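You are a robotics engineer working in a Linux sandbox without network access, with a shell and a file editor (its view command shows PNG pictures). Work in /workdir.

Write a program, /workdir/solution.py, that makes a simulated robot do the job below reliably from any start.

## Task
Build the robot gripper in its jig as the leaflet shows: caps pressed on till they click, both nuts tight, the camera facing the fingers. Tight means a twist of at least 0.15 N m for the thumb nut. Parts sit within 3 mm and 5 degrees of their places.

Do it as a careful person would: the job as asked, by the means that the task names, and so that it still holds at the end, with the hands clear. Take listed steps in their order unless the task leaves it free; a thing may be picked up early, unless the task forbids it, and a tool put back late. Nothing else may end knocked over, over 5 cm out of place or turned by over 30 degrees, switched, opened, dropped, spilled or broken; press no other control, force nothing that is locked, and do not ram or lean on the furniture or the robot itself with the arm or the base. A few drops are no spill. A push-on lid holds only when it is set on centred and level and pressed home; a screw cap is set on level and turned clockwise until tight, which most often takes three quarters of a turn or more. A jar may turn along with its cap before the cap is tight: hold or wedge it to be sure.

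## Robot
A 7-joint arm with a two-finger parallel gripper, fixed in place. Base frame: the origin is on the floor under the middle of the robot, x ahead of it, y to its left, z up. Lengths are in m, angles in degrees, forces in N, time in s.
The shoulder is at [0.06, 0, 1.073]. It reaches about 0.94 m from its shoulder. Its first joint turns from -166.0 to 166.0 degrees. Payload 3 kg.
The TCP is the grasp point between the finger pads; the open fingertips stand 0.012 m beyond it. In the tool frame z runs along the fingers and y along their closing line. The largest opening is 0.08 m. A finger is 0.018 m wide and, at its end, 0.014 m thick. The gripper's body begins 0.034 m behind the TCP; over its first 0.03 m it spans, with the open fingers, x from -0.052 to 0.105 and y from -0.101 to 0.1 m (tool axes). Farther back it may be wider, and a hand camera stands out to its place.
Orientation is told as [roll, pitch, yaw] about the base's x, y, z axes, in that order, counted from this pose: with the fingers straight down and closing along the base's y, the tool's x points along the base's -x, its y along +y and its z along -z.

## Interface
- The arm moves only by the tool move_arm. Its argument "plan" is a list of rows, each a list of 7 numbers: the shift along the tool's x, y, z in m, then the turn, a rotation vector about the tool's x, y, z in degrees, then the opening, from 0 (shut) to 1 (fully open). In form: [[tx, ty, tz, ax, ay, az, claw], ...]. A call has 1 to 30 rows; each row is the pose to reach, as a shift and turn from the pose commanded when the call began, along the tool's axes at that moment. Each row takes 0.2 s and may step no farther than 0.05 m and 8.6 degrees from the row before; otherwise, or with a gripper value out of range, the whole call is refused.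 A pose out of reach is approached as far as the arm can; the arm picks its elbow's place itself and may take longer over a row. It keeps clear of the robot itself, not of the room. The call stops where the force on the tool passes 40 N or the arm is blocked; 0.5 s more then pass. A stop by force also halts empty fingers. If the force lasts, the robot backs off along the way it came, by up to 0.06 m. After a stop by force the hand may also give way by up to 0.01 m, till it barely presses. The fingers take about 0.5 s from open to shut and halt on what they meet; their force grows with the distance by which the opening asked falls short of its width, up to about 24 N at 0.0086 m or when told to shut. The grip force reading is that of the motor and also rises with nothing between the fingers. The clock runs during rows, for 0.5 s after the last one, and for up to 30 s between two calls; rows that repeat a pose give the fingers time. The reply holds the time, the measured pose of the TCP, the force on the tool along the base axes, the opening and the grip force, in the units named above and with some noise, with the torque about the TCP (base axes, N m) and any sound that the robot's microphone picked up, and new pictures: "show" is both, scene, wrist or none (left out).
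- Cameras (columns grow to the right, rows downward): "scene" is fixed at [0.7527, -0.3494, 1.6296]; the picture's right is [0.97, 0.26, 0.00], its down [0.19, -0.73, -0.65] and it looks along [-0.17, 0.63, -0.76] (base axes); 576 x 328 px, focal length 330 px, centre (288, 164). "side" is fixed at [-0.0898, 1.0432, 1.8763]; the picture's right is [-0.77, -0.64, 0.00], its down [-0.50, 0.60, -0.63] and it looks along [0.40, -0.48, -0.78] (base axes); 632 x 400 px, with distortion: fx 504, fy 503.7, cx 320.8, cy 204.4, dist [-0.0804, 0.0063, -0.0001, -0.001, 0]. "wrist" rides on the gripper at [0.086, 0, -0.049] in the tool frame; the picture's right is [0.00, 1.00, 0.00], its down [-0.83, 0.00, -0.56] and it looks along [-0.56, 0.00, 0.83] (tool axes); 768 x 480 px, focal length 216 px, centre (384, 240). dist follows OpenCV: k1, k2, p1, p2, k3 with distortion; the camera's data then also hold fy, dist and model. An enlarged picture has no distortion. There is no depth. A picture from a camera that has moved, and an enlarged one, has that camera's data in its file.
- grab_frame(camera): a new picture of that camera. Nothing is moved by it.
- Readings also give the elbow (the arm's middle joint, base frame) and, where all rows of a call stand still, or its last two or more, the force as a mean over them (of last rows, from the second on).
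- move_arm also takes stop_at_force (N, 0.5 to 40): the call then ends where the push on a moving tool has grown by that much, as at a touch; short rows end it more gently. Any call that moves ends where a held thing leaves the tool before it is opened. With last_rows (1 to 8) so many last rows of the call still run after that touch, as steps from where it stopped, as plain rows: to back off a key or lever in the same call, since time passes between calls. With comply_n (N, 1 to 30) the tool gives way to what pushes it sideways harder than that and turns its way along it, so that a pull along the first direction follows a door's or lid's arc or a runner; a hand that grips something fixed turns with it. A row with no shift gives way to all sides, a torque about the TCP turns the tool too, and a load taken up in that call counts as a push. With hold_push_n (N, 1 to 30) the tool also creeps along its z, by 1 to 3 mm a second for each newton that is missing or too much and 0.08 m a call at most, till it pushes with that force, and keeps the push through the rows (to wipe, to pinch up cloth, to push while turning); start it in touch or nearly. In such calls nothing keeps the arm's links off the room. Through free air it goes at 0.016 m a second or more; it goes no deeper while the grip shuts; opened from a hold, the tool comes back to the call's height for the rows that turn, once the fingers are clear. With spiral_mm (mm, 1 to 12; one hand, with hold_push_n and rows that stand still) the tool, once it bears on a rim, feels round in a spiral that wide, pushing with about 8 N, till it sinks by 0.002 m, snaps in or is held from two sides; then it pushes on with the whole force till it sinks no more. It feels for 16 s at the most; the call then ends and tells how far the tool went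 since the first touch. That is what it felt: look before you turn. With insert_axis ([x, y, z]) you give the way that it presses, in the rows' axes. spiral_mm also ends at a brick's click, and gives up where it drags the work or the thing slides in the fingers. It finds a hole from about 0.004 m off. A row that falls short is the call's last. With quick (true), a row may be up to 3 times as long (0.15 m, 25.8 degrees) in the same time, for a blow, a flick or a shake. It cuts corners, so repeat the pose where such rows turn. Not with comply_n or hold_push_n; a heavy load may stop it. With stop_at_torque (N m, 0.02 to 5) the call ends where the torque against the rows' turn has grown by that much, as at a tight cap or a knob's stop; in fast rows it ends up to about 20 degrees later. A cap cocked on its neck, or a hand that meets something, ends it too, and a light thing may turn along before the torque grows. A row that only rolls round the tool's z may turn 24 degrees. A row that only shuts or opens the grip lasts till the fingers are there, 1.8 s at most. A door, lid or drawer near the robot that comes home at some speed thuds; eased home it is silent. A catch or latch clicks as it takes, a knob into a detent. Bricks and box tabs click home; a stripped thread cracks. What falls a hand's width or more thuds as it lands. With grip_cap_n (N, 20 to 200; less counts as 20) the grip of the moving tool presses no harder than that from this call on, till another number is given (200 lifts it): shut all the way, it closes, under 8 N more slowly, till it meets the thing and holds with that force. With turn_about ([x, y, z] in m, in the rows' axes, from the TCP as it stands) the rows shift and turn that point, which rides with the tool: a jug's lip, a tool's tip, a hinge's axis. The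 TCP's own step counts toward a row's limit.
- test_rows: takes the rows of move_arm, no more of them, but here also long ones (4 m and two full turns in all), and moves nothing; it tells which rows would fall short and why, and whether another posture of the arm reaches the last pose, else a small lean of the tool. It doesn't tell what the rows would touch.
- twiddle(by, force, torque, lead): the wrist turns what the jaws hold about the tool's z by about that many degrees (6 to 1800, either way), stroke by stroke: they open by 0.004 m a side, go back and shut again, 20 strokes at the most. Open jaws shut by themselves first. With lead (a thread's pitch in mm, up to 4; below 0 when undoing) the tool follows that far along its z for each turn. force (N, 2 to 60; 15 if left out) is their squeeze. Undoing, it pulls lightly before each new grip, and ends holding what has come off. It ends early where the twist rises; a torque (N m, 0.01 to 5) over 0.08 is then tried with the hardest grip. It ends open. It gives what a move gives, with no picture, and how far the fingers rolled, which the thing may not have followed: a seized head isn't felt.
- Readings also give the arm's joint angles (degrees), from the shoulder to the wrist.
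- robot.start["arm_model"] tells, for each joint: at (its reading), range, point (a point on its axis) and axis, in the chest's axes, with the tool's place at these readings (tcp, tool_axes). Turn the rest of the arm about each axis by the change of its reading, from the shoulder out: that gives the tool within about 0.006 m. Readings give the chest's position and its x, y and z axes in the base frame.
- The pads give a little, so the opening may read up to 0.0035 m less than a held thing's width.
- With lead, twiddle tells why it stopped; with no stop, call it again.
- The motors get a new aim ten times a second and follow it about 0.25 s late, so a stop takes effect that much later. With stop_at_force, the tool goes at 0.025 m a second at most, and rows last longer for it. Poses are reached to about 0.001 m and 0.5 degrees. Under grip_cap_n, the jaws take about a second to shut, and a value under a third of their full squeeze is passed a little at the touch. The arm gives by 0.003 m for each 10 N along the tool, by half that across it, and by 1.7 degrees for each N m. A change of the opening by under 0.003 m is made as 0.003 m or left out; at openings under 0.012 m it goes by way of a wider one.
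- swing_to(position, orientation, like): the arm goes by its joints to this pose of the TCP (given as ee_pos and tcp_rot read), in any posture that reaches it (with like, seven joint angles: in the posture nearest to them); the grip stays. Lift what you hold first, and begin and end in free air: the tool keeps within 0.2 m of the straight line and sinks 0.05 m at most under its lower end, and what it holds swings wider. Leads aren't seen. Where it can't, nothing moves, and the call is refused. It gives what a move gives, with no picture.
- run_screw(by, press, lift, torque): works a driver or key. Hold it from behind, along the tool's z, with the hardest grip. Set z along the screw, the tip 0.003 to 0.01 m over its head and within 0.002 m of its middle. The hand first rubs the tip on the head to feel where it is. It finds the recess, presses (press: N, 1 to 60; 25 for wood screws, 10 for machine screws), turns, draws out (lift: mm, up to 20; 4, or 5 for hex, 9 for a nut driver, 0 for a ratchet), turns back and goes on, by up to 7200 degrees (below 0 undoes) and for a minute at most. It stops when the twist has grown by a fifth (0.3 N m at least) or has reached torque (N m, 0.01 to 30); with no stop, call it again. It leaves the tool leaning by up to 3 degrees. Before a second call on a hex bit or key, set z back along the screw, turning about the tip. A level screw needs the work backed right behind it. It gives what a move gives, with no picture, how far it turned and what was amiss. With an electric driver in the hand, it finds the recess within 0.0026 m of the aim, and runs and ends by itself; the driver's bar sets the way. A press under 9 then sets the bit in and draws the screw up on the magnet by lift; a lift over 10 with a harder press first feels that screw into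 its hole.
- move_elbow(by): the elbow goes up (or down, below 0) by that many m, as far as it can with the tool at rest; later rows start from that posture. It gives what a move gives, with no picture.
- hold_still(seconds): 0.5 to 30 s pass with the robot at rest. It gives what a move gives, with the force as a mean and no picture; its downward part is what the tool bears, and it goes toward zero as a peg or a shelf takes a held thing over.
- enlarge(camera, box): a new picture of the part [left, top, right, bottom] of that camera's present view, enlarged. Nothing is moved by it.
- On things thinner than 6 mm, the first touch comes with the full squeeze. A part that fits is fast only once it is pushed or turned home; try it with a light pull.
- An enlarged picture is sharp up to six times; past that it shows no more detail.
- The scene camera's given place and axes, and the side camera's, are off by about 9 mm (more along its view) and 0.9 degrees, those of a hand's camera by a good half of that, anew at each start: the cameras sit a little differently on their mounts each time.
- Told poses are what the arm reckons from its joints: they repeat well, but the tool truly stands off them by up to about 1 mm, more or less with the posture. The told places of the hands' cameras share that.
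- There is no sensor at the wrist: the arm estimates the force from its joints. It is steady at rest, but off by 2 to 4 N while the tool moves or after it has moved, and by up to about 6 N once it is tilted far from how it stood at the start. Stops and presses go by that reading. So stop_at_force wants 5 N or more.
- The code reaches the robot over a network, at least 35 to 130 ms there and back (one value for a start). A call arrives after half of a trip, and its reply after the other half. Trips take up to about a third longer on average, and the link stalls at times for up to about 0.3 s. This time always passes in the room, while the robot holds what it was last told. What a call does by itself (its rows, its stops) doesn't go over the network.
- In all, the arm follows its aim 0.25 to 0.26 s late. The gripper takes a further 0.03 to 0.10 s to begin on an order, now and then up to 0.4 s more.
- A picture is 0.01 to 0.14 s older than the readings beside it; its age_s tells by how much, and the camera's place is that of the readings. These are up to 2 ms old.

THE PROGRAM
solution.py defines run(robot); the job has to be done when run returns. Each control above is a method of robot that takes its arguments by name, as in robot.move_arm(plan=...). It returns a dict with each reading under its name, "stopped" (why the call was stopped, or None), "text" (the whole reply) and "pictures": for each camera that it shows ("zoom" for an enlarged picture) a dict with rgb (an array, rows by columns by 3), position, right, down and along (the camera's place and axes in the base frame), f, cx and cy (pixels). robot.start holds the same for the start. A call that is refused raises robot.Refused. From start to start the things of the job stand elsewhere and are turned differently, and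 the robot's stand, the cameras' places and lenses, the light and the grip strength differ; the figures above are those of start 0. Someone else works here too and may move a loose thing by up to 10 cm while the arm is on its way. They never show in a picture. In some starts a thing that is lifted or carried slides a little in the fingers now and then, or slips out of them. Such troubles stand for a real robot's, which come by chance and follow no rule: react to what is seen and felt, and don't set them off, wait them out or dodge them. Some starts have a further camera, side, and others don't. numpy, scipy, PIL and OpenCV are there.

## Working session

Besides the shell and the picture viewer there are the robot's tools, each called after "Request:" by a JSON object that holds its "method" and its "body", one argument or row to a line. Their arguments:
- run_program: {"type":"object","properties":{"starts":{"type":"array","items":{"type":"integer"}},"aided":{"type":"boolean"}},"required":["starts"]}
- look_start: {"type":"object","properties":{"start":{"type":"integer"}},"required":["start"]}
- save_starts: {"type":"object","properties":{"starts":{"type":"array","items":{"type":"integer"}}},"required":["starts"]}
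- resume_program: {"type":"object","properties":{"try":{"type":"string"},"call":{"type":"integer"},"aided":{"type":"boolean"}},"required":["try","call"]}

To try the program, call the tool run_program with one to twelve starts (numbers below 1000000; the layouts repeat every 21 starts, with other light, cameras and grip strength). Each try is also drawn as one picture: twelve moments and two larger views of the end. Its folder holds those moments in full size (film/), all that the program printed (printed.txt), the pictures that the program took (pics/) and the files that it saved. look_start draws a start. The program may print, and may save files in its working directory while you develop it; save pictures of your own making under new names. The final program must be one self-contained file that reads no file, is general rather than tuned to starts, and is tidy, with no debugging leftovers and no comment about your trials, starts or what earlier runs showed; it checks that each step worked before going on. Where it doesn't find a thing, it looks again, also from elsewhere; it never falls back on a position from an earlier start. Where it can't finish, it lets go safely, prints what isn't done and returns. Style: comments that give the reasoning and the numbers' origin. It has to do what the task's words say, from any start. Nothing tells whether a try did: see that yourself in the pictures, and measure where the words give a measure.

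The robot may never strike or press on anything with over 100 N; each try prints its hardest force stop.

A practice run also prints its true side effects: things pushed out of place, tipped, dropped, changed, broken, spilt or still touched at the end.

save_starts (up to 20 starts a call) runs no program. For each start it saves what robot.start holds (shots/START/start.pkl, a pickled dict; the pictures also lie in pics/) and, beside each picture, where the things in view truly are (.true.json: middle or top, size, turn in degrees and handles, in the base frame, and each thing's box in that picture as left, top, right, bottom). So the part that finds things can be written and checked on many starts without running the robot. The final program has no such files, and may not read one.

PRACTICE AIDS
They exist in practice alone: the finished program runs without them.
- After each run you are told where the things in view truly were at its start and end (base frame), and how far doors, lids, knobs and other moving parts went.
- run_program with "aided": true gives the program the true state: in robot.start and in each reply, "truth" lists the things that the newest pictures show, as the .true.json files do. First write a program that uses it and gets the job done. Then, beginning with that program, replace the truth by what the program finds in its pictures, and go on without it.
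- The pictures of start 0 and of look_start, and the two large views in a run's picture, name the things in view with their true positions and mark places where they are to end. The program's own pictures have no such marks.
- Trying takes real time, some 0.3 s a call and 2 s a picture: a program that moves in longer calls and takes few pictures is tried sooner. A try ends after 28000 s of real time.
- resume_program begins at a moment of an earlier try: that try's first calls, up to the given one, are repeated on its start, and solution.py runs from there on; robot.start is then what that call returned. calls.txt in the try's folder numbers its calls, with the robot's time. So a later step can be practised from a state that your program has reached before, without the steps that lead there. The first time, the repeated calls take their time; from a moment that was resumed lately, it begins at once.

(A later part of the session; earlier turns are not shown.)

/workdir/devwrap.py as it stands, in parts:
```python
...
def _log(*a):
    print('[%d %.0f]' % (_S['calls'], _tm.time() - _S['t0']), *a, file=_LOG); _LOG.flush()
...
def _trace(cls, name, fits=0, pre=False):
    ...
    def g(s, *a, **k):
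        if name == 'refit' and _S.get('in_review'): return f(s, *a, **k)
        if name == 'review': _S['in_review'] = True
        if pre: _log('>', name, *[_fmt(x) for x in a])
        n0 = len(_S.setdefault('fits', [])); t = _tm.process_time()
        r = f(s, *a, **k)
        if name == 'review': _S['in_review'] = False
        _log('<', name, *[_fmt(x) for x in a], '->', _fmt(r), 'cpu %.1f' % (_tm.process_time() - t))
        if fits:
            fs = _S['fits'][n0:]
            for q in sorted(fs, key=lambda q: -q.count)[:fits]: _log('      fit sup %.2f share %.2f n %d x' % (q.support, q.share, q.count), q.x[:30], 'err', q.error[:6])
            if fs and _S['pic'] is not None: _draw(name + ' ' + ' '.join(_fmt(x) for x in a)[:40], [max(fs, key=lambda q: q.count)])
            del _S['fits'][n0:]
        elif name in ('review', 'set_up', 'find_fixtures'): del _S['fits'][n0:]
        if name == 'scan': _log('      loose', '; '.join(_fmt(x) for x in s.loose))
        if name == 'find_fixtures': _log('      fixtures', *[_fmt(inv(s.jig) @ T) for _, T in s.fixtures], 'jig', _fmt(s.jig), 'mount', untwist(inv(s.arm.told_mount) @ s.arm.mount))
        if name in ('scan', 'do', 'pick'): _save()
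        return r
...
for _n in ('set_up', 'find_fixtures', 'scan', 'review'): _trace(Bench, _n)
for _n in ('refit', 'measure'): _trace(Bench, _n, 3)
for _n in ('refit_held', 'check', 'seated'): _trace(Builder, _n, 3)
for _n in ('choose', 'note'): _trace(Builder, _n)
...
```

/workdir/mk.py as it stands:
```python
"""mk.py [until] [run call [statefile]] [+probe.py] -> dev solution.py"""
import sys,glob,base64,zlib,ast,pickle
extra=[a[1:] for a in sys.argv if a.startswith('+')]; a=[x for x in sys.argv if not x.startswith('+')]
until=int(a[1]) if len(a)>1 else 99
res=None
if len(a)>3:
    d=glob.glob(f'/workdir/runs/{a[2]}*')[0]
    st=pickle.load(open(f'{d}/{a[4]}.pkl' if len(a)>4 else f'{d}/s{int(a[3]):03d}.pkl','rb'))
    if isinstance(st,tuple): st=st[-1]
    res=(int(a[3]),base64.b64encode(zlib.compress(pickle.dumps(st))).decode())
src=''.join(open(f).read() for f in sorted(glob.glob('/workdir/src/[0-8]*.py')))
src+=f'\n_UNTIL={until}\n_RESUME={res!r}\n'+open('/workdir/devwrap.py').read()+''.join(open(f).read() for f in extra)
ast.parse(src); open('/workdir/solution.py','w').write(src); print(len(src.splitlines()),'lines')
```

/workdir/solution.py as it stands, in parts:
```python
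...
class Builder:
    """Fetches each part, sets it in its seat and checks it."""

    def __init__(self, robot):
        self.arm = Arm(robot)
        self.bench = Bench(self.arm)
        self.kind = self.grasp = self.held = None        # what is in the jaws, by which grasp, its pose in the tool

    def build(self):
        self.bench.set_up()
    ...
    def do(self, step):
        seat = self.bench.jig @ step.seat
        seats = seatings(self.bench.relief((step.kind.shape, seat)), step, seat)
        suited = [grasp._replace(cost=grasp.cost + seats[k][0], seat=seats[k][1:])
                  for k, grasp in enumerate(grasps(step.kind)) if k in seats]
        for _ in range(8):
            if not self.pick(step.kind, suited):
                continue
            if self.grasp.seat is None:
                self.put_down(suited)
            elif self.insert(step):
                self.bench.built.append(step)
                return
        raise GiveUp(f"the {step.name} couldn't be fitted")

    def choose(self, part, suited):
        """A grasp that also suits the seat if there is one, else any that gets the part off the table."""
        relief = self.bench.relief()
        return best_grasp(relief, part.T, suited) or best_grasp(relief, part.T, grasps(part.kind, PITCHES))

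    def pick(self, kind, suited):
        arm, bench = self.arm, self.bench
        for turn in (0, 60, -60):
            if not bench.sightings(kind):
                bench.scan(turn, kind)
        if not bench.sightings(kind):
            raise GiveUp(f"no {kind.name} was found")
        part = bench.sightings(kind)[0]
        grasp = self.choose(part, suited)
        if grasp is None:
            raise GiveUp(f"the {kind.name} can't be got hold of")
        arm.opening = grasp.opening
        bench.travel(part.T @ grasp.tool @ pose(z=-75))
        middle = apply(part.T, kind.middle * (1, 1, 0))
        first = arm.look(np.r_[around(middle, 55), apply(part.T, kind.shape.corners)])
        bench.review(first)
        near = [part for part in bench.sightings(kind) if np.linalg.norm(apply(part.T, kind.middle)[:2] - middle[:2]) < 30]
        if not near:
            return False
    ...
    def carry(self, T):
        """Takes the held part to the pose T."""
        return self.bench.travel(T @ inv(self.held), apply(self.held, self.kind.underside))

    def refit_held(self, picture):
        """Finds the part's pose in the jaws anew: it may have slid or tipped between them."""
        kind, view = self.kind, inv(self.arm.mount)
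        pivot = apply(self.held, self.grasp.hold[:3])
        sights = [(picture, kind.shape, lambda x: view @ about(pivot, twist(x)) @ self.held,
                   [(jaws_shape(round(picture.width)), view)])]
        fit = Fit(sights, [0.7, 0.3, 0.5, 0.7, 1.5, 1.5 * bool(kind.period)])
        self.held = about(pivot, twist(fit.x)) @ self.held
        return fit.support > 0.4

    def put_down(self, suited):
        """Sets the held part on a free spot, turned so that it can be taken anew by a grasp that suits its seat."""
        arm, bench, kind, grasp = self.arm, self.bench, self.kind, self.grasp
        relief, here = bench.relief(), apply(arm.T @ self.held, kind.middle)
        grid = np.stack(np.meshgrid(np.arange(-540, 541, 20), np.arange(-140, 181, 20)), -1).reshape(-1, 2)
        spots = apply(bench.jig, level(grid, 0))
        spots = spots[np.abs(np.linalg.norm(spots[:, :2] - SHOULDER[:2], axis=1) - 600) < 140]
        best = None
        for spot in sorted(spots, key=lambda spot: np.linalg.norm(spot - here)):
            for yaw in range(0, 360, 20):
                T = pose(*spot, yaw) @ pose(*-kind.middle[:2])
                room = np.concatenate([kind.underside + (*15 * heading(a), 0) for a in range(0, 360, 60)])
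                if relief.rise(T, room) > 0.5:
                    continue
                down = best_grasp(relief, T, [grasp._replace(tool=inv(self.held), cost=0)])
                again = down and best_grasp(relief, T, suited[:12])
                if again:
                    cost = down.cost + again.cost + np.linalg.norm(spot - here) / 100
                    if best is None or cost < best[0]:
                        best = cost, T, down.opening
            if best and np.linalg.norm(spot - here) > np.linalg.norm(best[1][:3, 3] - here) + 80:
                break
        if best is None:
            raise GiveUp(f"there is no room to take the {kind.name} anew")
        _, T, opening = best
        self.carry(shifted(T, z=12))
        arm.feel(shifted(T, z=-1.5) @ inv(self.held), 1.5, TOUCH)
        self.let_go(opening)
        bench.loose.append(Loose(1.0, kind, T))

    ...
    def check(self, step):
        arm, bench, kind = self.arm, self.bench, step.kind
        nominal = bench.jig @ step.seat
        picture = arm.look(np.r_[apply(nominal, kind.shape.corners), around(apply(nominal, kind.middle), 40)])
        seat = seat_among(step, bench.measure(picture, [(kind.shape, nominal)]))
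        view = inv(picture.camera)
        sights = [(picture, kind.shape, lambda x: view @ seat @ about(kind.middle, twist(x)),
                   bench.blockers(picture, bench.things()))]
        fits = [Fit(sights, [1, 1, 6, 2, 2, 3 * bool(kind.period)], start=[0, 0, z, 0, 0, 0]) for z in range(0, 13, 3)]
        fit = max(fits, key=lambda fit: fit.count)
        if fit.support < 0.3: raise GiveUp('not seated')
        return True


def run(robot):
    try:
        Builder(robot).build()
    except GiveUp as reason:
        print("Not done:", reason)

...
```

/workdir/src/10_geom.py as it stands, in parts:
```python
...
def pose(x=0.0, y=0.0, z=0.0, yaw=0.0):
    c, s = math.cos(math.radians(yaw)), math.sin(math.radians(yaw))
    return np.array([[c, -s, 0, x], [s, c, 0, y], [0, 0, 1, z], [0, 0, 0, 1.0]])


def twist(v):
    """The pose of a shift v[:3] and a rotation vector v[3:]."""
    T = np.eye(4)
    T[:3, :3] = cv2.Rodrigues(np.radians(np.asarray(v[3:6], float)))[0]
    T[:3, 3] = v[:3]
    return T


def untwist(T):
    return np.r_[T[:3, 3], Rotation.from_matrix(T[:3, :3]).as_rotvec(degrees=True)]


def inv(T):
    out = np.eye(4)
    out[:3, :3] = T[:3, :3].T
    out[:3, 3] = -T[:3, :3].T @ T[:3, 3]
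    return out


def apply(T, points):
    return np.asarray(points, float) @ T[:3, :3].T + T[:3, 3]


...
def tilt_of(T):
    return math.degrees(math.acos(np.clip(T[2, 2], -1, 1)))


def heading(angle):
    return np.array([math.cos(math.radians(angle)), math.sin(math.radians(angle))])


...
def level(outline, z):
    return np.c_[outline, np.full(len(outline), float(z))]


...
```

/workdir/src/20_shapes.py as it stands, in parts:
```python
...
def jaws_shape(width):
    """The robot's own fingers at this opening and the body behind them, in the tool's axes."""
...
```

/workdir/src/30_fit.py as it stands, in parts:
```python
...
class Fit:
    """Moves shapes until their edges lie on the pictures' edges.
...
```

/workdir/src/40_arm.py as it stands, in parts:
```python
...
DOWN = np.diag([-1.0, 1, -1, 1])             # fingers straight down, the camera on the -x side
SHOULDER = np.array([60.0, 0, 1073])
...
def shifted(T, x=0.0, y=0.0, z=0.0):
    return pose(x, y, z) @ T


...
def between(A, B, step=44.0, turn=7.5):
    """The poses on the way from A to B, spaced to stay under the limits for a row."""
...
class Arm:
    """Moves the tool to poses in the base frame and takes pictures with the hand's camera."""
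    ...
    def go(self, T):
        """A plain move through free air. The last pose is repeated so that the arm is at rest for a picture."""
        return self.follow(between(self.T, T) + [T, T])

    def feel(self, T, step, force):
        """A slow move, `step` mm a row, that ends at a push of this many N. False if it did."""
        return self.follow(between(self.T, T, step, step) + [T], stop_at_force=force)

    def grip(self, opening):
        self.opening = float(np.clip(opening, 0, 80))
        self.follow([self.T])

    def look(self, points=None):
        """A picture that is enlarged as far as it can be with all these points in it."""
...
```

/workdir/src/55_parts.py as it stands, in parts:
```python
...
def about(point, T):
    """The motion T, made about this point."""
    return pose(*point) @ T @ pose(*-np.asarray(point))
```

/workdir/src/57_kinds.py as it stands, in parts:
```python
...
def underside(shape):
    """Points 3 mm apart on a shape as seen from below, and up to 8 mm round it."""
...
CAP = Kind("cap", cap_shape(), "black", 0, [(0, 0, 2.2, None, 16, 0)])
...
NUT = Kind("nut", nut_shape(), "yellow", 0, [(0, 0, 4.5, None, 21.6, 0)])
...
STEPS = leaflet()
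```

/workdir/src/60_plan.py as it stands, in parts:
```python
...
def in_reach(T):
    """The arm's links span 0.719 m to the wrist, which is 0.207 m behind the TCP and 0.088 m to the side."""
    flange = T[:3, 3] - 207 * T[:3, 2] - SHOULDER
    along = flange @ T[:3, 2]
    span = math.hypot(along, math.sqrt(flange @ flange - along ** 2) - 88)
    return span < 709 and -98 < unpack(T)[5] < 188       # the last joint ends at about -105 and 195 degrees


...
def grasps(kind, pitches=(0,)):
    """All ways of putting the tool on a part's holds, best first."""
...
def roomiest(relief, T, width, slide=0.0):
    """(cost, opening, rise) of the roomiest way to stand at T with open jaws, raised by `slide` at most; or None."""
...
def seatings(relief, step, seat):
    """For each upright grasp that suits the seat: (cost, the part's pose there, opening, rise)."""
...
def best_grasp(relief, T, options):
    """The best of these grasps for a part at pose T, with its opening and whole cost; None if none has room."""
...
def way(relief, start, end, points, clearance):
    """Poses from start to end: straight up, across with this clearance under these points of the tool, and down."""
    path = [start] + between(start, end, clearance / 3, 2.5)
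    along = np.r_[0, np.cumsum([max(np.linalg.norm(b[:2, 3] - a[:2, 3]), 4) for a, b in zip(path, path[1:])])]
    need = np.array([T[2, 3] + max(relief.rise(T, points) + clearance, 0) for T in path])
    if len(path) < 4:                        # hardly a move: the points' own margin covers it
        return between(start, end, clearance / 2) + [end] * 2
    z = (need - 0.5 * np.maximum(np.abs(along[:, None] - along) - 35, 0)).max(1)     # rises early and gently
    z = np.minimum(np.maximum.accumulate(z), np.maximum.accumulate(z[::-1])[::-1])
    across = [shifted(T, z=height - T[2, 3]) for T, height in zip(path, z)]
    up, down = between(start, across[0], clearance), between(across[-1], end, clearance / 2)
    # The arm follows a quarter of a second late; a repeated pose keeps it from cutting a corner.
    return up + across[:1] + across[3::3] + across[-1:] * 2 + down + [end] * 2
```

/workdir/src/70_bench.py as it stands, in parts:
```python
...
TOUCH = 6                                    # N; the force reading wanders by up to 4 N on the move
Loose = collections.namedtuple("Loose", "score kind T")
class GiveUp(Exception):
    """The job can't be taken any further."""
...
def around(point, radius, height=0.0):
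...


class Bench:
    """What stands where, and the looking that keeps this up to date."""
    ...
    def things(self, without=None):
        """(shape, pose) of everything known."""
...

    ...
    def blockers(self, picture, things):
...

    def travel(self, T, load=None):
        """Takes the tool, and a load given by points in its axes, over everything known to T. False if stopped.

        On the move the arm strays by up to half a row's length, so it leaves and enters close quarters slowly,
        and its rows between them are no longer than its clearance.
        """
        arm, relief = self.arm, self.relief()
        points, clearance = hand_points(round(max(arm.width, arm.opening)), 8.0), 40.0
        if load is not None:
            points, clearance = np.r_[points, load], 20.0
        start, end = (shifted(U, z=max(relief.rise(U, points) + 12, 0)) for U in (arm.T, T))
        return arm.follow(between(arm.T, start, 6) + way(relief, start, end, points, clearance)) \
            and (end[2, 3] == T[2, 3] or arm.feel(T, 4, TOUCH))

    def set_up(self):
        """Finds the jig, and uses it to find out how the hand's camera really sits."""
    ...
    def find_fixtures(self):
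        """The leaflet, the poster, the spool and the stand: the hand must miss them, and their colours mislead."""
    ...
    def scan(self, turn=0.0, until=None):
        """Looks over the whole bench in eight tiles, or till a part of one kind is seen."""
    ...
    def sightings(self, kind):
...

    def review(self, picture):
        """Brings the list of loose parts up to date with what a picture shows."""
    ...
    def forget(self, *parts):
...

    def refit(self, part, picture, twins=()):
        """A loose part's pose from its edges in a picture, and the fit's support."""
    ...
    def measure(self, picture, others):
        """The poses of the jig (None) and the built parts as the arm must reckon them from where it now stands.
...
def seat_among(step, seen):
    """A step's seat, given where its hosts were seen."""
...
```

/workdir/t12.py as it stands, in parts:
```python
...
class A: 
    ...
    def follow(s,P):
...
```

```bash
cd /workdir; cat > src/80_job.py <<'E'
# ---------------------------------------------------------------- handling the parts

PITCHES = (0, 15, -15, 30, -30, 45)


class Lost(Exception):
    """The part has left the jaws."""


class Builder:
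    """Fetches each part, sets it in its seat and checks it."""

    def __init__(self, robot):
        self.arm = Arm(robot)
        self.bench = Bench(self.arm)
        self.kind = self.grasp = self.held = None        # what is in the jaws, by which grasp, its pose in the tool

    def build(self):
        self.bench.set_up()
        self.bench.find_fixtures()
        self.bench.scan()
        for step in STEPS:
            self.do(step)

    def do(self, step):
        seat = self.bench.jig @ step.seat
        seats = seatings(self.bench.relief((step.kind.shape, seat)), step, seat)
        suited = [grasp._replace(cost=grasp.cost + seats[k][0], seat=seats[k][1:])
                  for k, grasp in enumerate(grasps(step.kind)) if k in seats]
        for _ in range(12):
            try:
                if not self.pick(step.kind, suited):
                    continue
                if self.grasp.seat is not None and self.insert(step):
                    self.bench.built.append(step)
                    return
                self.put_down(suited)
            except Lost:
                self.recover()
        raise GiveUp(f"the {step.name} couldn't be fitted")

    def recover(self):
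        """Looks for a part that has fallen: it lies near the way that the hand has just come."""
        arm, bench = self.arm, self.bench
        kind, self.kind = self.kind, None
        spot = apply(inv(bench.jig), arm.T[:3, 3])
        arm.opening = 80.0
        arm.go(shifted(arm.T, z=bench.jig[2, 3] + 200 - arm.T[2, 3]))
        bench.review(arm.look(around(apply(bench.jig, (*spot[:2], 0)), 130)))

    def choose(self, part, suited):
        """A grasp that also suits the seat if there is one, else any that gets the part off the table."""
        relief = self.bench.relief()
        return best_grasp(relief, part.T, suited) or best_grasp(relief, part.T, grasps(part.kind, PITCHES))

    def pick(self, kind, suited):
        arm, bench = self.arm, self.bench
        for turn in (0, 60, -60):
            if not bench.sightings(kind):
                bench.scan(turn, kind)
        if not bench.sightings(kind):
            raise GiveUp(f"no {kind.name} was found")
        part = bench.sightings(kind)[0]
        grasp = self.choose(part, suited)
        if grasp is None:
            raise GiveUp(f"the {kind.name} can't be got hold of")
        arm.opening = grasp.opening
        bench.travel(part.T @ grasp.tool @ pose(z=-75))
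        middle = apply(part.T, kind.middle * (1, 1, 0))
        first = arm.look(np.r_[around(middle, 55), apply(part.T, kind.shape.corners)])
        bench.review(first)
        near = [part for part in bench.sightings(kind) if np.linalg.norm(apply(part.T, kind.middle)[:2] - middle[:2]) < 30]
        if not near:
            return False
        T, support = bench.refit(near[0], first, kind.twins)
        bench.forget(near[0])
        if support < 0.45:
            return False
        part = Loose(1.0, kind, T)
        bench.loose.append(part)
        grasp = self.choose(part, suited)
        if grasp is None:
            return False
        target = T @ grasp.tool
        arm.opening = grasp.opening
        if not (bench.travel(shifted(target, z=kind.height - grasp.hold.z + 3)) and arm.feel(target, 3, TOUCH)):
            return False
        second = arm.look(np.r_[apply(T, kind.shape.corners), around(apply(T, grasp.hold[:3]), 16)])
        T, support = bench.refit(part, second)
        off = apply(inv(arm.T) @ T, grasp.hold[:3]) - apply(inv(grasp.tool), grasp.hold[:3])
        if support < 0.45 or np.abs(off).max() > 2:
            return False
        arm.grip(0)
        if abs(arm.width - grasp.hold.width + 0.5) > 3:
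            arm.grip(grasp.opening)
            return False
        bench.forget(part)
        self.kind, self.grasp = kind, grasp
        self.held = shifted(inv(grasp.tool), off[0], 0, off[2])
        return True

    def still_held(self):
        if self.arm.width < self.grasp.hold.width - 6 or "left the tool" in (self.arm.stopped or ""):
            raise Lost

    def carry(self, T):
        """Takes the held part to the pose T."""
        self.bench.travel(T @ inv(self.held), apply(self.held, self.kind.underside))
        self.still_held()

    def refit_held(self, picture):
        """Finds the part's pose in the jaws anew: it may have slid or tipped between them."""
        kind, view = self.kind, inv(self.arm.mount)
        pivot = apply(self.held, self.grasp.hold[:3])
        sights = [(picture, kind.shape, lambda x: view @ about(pivot, twist(x)) @ self.held,
                   [(jaws_shape(round(picture.width)), view)])]
        fit = Fit(sights, [0.5, 0.3, 0.4, 0.7, 1.0, 1.5 * bool(kind.period)])
        starts = [fit.x]
        if fit.support < 0.8:
            starts += [(x, 0, z, 0, tip, 0) for x in (-4, 0, 4) for z in (0, 3, 6, 9) for tip in range(-24, 25, 6)]
        slid = max((Fit(sights, [4, 0.4, 5, 1.5, 15, 2 * bool(kind.period)], start=start) for start in starts),
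                   key=lambda fit: fit.count)
        if slid.count > 1.03 * fit.count or np.abs(fit.x[[0, 2, 4]] / (0.8, 0.8, 1.5)).max() > 1:
            fit = slid
        self.held = about(pivot, twist(fit.x)) @ self.held
        return fit.support > 0.4

    def look_at_held(self, *more):
        picture = self.arm.look(np.concatenate([apply(self.arm.T @ self.held, self.kind.shape.corners), *more]))
        if not self.refit_held(picture):
            raise GiveUp("held part not recognised")
        return picture

    def put_down(self, suited):
        """Sets the held part on a free spot, turned so that it can be taken anew by a grasp that suits its seat."""
        arm, bench, kind, grasp = self.arm, self.bench, self.kind, self.grasp
        relief, here = bench.relief(), apply(arm.T @ self.held, kind.middle)
        grid = np.stack(np.meshgrid(np.arange(-540, 541, 20), np.arange(-140, 181, 20)), -1).reshape(-1, 2)
        spots = apply(bench.jig, level(grid, 0))
        spots = spots[np.abs(np.linalg.norm(spots[:, :2] - SHOULDER[:2], axis=1) - 600) < 140]
        room = np.concatenate([kind.underside[::3] + (*15 * heading(a), 0) for a in range(0, 360, 60)])
        best = None
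        for spot in sorted(spots, key=lambda spot: np.linalg.norm(spot - here)):
            for yaw in range(0, 360, 20):
                T = pose(*spot, yaw) @ pose(*-kind.middle[:2])
                if relief.rise(T, room) > 0.5:
                    continue
                down = best_grasp(relief, shifted(T, z=1.5), [grasp._replace(tool=inv(self.held), cost=0)])
                again = down and best_grasp(relief, T, suited[:12])
                if again:
                    cost = down.cost + again.cost + np.linalg.norm(spot - here) / 100
                    if best is None or cost < best[0]:
                        best = cost, T, down.opening
            if best and np.linalg.norm(spot - here) > np.linalg.norm(best[1][:3, 3] - here) + 60:
                break
        if best is None:
            raise GiveUp(f"there is no room to take the {kind.name} anew")
        _, T, opening = best
        self.carry(shifted(T, z=16))
        self.look_at_held()
        arm.feel(shifted(T, z=-1.0) @ inv(self.held), 1.5, TOUCH)
        self.still_held()
        self.let_go(opening)
        bench.loose.append(Loose(1.0, kind, T))

    def let_go(self, opening):
        arm = self.arm
        arm.grip(opening)
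        arm.feel(shifted(arm.T, z=self.kind.height - self.grasp.hold.z + 5), 4, 15)
        self.kind = None

    def insert(self, step):
        """True once the held part is in its seat; False if it is still held and has to be taken anew."""
        arm, bench, kind = self.arm, self.bench, self.kind
        planned = self.grasp.seat[0]
        turn = inv(bench.jig @ step.seat) @ planned
        for _ in range(3):
            self.carry(shifted(planned, z=step.entry + 18))
            picture = self.look_at_held(apply(planned, kind.shape.corners), around(apply(planned, self.grasp.hold[:3]), 25))
            seat = seat_among(step, bench.measure(picture, [(kind.shape, arm.T @ self.held)])) @ turn
            home = seat @ inv(self.held)
            room = roomiest(bench.relief((kind.shape, planned)), planned @ inv(self.held), self.grasp.hold.width,
                            step.slide + 1)
            if not room or not in_reach(home) or tilt_of(home @ DOWN) > (4 if kind in (CAP, NUT) else 12):
                return False
            _, opening, rise = room
            for height in (step.entry + 9, step.entry + 2.5):
                arm.feel(shifted(home, z=height), 2, TOUCH)
                self.still_held()
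            arm.feel(shifted(home, z=rise or -1.0), 1.2, 8)
            short = arm.T[2, 3] - home[2, 3] - rise
            self.note(step, short)
            self.still_held()
            if short < 2.5 or kind in (CAP, NUT):
                break
            arm.feel(shifted(arm.T, z=step.entry + 6 - short), 3, 15)
        else:
            return False
        if kind is CAP:
            arm.feel(shifted(home, z=-8), 0.7, 26)
            self.note(step, arm.T[2, 3] - home[2, 3])
        if kind is NUT:
            for _ in range(4):
                arm.note(arm.robot.twiddle(by=1800, force=15, torque=0.22, lead=0.8))
                self.note(step, arm.T[2, 3] - home[2, 3])
                if arm.T[2, 3] - home[2, 3] < 1:
                    break
        self.let_go(opening)
        arm.follow(between(arm.T, shifted(home, z=50), 10) + [shifted(home, z=50)])
        return self.check(step)

    def note(self, step, short):
        pass

    def check(self, step):
        arm, bench, kind = self.arm, self.bench, step.kind
        nominal = bench.jig @ step.seat
        picture = arm.look(np.r_[apply(nominal, kind.shape.corners), around(apply(nominal, kind.middle), 40)])
        seat = seat_among(step, bench.measure(picture, [(kind.shape, nominal)]))
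        view = inv(picture.camera)
        sights = [(picture, kind.shape, lambda x: view @ seat @ about(kind.middle, twist(x)),
                   bench.blockers(picture, bench.things()))]
        fits = [Fit(sights, [1, 1, 6, 2, 2, 3 * bool(kind.period)], start=[0, 0, z, 0, 0, 0]) for z in range(0, 13, 3)]
        fit = max(fits, key=lambda fit: fit.count)
        if fit.support < 0.3:
            raise GiveUp('not seated')
        return True


def run(robot):
    try:
        Builder(robot).build()
    except GiveUp as reason:
        print("Not done:", reason)
E
python - <<'E'
p='/workdir/src/70_bench.py'; s=open(p).read()
s=s.replace("points, clearance = np.r_[points, load], 20.0","points, clearance = np.r_[points, load], 17.0")
open(p,'w').write(s)
p='/workdir/src/60_plan.py'; s=open(p).read()
s=s.replace("z = (need - 0.5 * np.maximum(np.abs(along[:, None] - along) - 35, 0)).max(1)     # rises early and gently","z = (need - np.maximum(np.abs(along[:, None] - along) - clearance, 0)).max(1)    # rises early, at 45 degrees")
open(p,'w').write(s)
p='/workdir/devwrap.py'; s=open(p).read()
s=s.replace("for _n in ('refit', 'measure'): _trace(Bench, _n, 3)\nfor _n in ('refit_held', 'check', 'seated'): _trace(Builder, _n, 3)","_trace(Bench, 'refit', 3); _trace(Bench, 'measure', 1)\nfor _n in ('refit_held', 'check', 'seated'): _trace(Builder, _n, 1)")
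s=s.replace("        r = f(s, *a, **k)\n        if name == 'review'","        h0 = getattr(s, 'held', None); r = f(s, *a, **k)\n        if name == 'refit_held': pv = apply(h0, s.grasp.hold[:3]); _log('      HELD', s.kind.name, tuple(s.grasp.hold)[:4], untwist(pose(*-pv) @ s.held @ inv(h0) @ pose(*pv)))\n        if name == 'review'")
open(p,'w').write(s)
E
python mk.py 99
```

```text
1574 lines
```

Request:
{"method": "run_program", "body": {
  "starts": [0,1,3,4]
}}

```text
start 0: the program ran to its end; ended at 777 s after 405 calls; force stops 0; side effects: none; picture: runs/021_start0/film.png
truly, at the start (base frame, m): gripper frame middle [0.326, 0.527, 0.764], turned -72.0 degrees; servo middle [0.586, 0.575, 0.76], turned 7.0 degrees; pinion middle [0.504, 0.673, 0.744], turned -120.0 degrees; gear link middle [0.423, 0.38, 0.748], turned 31.0 degrees; guide link middle [0.457, 0.607, 0.748], turned -2.0 degrees; finger middle [0.394, 0.757, 0.743], turned -176.0 degrees; finger pad middle [0.734, 0.253, 0.745], turned 159.0 degrees; gear link middle [0.511, 0.177, 0.748], turned 47.0 degrees; guide link middle [0.496, 0.519, 0.748], turned 71.0 degrees; finger middle [0.7, 0.323, 0.743], turned -74.0 degrees; finger pad middle [0.774, 0.402, 0.745], turned 140.0 degrees; cover middle [0.668, 0.181, 0.745], turned -53.0 degrees; wrist camera middle [0.202, 0.664, 0.753], turned -116.0 degrees; pin cap middle [0.481, 0.23, 0.741], turned 2.0 degrees; pin cap middle [0.899, 0.234, 0.741], turned 32.0 degrees; pin cap middle [0.809, 0.344, 0.741], turned 49.0 degrees
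truly, at the end (base frame, m): gripper frame middle [0.535, 0.337, 0.796], turned -45.0 degrees; servo middle [0.533, 0.323, 0.774], turned -45.0 degrees; pinion middle [0.54, 0.316, 0.798], turned 136.0 degrees; gear link middle [0.537, 0.384, 0.802], turned 85.0 degrees; guide link middle [0.607, 0.369, 0.802], turned 6.0 degrees; finger middle [0.58, 0.442, 0.807], turned -45.0 degrees; finger pad middle [0.727, 0.341, 0.745], turned 75.0 degrees; gear link middle [0.582, 0.339, 0.802], turned 5.0 degrees; guide link middle [0.568, 0.408, 0.802], turned 86.0 degrees; finger middle [0.641, 0.382, 0.807], turned -45.0 degrees; finger pad middle [0.774, 0.402, 0.745], turned 140.0 degrees; cover middle [0.668, 0.181, 0.745], turned -53.0 degrees; wrist camera middle [0.202, 0.664, 0.753], turned -116.0 degrees; pin cap middle [0.635, 0.372, 0.815], turned 7.0 degrees; pin cap middle [0.57, 0.436, 0.815], turned 168.0 degrees; pin cap middle [0.54, 0.417, 0.815], turned -176.0 degrees
Not done: the pad can't be got hold of
built 13 calls 405 real 1020 s cpu 52

start 1: the program ran to its end; ended at 687 s after 361 calls; force stops 0; side effects: none; picture: runs/021_start1/film.png
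truly, at the start (base frame, m): gripper frame middle [0.33, 0.564, 0.764], turned -63.0 degrees; servo middle [0.184, 0.618, 0.76], turned 10.0 degrees; pinion middle [0.272, 0.456, 0.744], turned 32.0 degrees; gear link middle [0.061, 0.776, 0.748], turned 165.0 degrees; guide link middle [0.406, 0.736, 0.748], turned -79.0 degrees; finger middle [0.251, 0.805, 0.743], turned -58.0 degrees; finger pad middle [0.582, 0.567, 0.745], turned -1.0 degrees; gear link middle [0.565, 0.146, 0.748], turned -27.0 degrees; guide link middle [0.378, 0.342, 0.748], turned 168.0 degrees; finger middle [0.593, 0.394, 0.743], turned -76.0 degrees; finger pad middle [0.729, 0.353, 0.745], turned 107.0 degrees; cover middle [0.7, 0.225, 0.745], turned 36.0 degrees; wrist camera middle [0.215, 0.515, 0.753], turned 175.0 degrees; pin cap middle [0.784, 0.12, 0.741], turned 69.0 degrees; pin cap middle [0.624, 0.313, 0.741], turned 144.0 degrees; pin cap middle [0.7, 0.404, 0.741], turned -80.0 degrees
truly, at the end (base frame, m): gripper frame middle [0.429, 0.443, 0.796], turned -45.0 degrees; servo middle [0.426, 0.429, 0.774], turned -45.0 degrees; pinion middle [0.433, 0.422, 0.798], turned 46.0 degrees; gear link middle [0.431, 0.49, 0.802], turned 85.0 degrees; guide link middle [0.501, 0.476, 0.802], turned 5.0 degrees; finger middle [0.473, 0.549, 0.807], turned -45.0 degrees; finger pad middle [0.582, 0.567, 0.745], turned -1.0 degrees; gear link middle [0.476, 0.446, 0.802], turned 5.0 degrees; guide link middle [0.461, 0.515, 0.802], turned 85.0 degrees; finger middle [0.535, 0.489, 0.807], turned -45.0 degrees; finger pad middle [0.548, 0.527, 0.812], turned -45.0 degrees; cover middle [0.7, 0.225, 0.745], turned 36.0 degrees; wrist camera middle [0.215, 0.515, 0.753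], turned 175.0 degrees; pin cap middle [0.528, 0.478, 0.815], turned 104.0 degrees; pin cap middle [0.51, 0.449, 0.815], turned 158.0 degrees; pin cap middle [0.434, 0.524, 0.815], turned -56.0 degrees
Not done: the pad can't be got hold of
built 14 calls 361 real 892 s cpu 48

start 3: the program ran to its end; ended at 321 s after 143 calls; force stops 0; side effects: none; picture: runs/021_start3/film.png
truly, at the start (base frame, m): gripper frame middle [0.277, 0.445, 0.764], turned -40.0 degrees; servo middle [0.251, 0.68, 0.76], turned 85.0 degrees; pinion middle [0.422, 0.671, 0.744], turned -101.0 degrees; gear link middle [0.396, 0.565, 0.748], turned 114.0 degrees; guide link middle [0.192, 0.623, 0.748], turned -68.0 degrees; finger middle [0.203, 0.832, 0.743], turned -133.0 degrees; finger pad middle [0.798, 0.188, 0.745], turned -37.0 degrees; gear link middle [0.723, 0.243, 0.748], turned -129.0 degrees; guide link middle [0.749, 0.351, 0.748], turned 4.0 degrees; finger middle [0.55, 0.341, 0.743], turned 139.0 degrees; finger pad middle [0.673, 0.48, 0.745], turned -123.0 degrees; cover middle [0.903, 0.133, 0.745], turned 51.0 degrees; wrist camera middle [0.327, 0.74, 0.753], turned -72.0 degrees; pin cap middle [0.706, 0.049, 0.741], turned 77.0 degrees; pin cap middle [0.442, 0.234, 0.741], turned 109.0 degrees; pin cap middle [0.668, 0.35, 0.741], turned -152.0 degrees
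truly, at the end (base frame, m): gripper frame middle [0.464, 0.408, 0.796], turned -45.0 degrees; servo middle [0.348, 0.495, 0.745], turned 1.0 degrees; pinion middle [0.422, 0.671, 0.744], turned -101.0 degrees; gear link middle [0.396, 0.565, 0.748], turned 114.0 degrees; guide link middle [0.192, 0.623, 0.748], turned -68.0 degrees; finger middle [0.203, 0.832, 0.743], turned -133.0 degrees; finger pad middle [0.798, 0.188, 0.745], turned -37.0 degrees; gear link middle [0.723, 0.243, 0.748], turned -129.0 degrees; guide link middle [0.749, 0.351, 0.748], turned 4.0 degrees; finger middle [0.55, 0.341, 0.743], turned 139.0 degrees; finger pad middle [0.673, 0.48, 0.745], turned -123.0 degrees; cover middle [0.903, 0.133, 0.745], turned 51.0 degrees; wrist camera middle [0.327, 0.74, 0.753], turned -72.0 degrees; pin cap middle [0.706, 0.049, 0.741], turned 77.0 degrees; pin cap middle [0.442, 0.234, 0.741], turned 109.0 degrees; pin cap middle [0.668, 0.35, 0.741], turned -152.0 degrees
Not done: the servo can't be got hold of
built 1 calls 143 real 408 s cpu 94

start 4: the program ran to its end; ended at 1217 s after 674 calls; force stops 0; side effects: none; picture: runs/021_start4/film.png
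truly, at the start (base frame, m): gripper frame middle [0.269, 0.575, 0.764], turned -167.0 degrees; servo middle [0.038, 0.758, 0.76], turned -79.0 degrees; pinion middle [0.399, 0.666, 0.744], turned 48.0 degrees; gear link middle [-0.03, 0.665, 0.748], turned 68.0 degrees; guide link middle [0.038, 0.574, 0.748], turned 162.0 degrees; finger middle [0.283, 0.796, 0.743], turned 168.0 degrees; finger pad middle [0.69, 0.413, 0.745], turned 20.0 degrees; gear link middle [0.289, 0.309, 0.748], turned -68.0 degrees; guide link middle [0.602, 0.355, 0.748], turned -13.0 degrees; finger middle [0.782, 0.164, 0.743], turned 73.0 degrees; finger pad middle [0.355, 0.246, 0.745], turned 58.0 degrees; cover middle [0.495, 0.22, 0.745], turned -180.0 degrees; wrist camera middle [0.097, 0.623, 0.753], turned 152.0 degrees; pin cap middle [0.689, 0.193, 0.741], turned 10.0 degrees; pin cap middle [0.785, 0.307, 0.741], turned 174.0 degrees; pin cap middle [0.486, 0.367, 0.741], turned -46.0 degrees
truly, at the end (base frame, m): gripper frame middle [0.394, 0.408, 0.796], turned -45.0 degrees; servo middle [0.391, 0.394, 0.774], turned -45.0 degrees; pinion middle [0.398, 0.387, 0.798], turned -45.0 degrees; gear link middle [0.396, 0.454, 0.802], turned 85.0 degrees; finger middle [0.438, 0.515, 0.807], turned -42.0 degrees; finger pad middle [0.407, 0.624, 0.745], turned 80.0 degrees; gear link middle [0.441, 0.41, 0.802], turned 5.0 degrees; guide link middle [0.465, 0.44, 0.802], turned 5.0 degrees; finger middle [0.5, 0.452, 0.807], turned -47.0 degrees; finger pad middle [0.515, 0.491, 0.812], turned -47.0 degrees; cover middle [0.495, 0.22, 0.745], turned -180.0 degrees; wrist camera middle [0.097, 0.623, 0.753], turned 152.0 degrees; pin cap middle [0.493, 0.442,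 0.815], turned 35.0 degrees; pin cap middle [0.399, 0.488, 0.815], turned -152.0 degrees; thumb nut middle [0.643, 0.294, 0.742], turned 156.0 degrees; leaflet middle [0.634, 0.701, 0.868], turned -51.0 degrees
Not done: the left pad couldn't be fitted
built 14 calls 674 real 1455 s cpu 57
```

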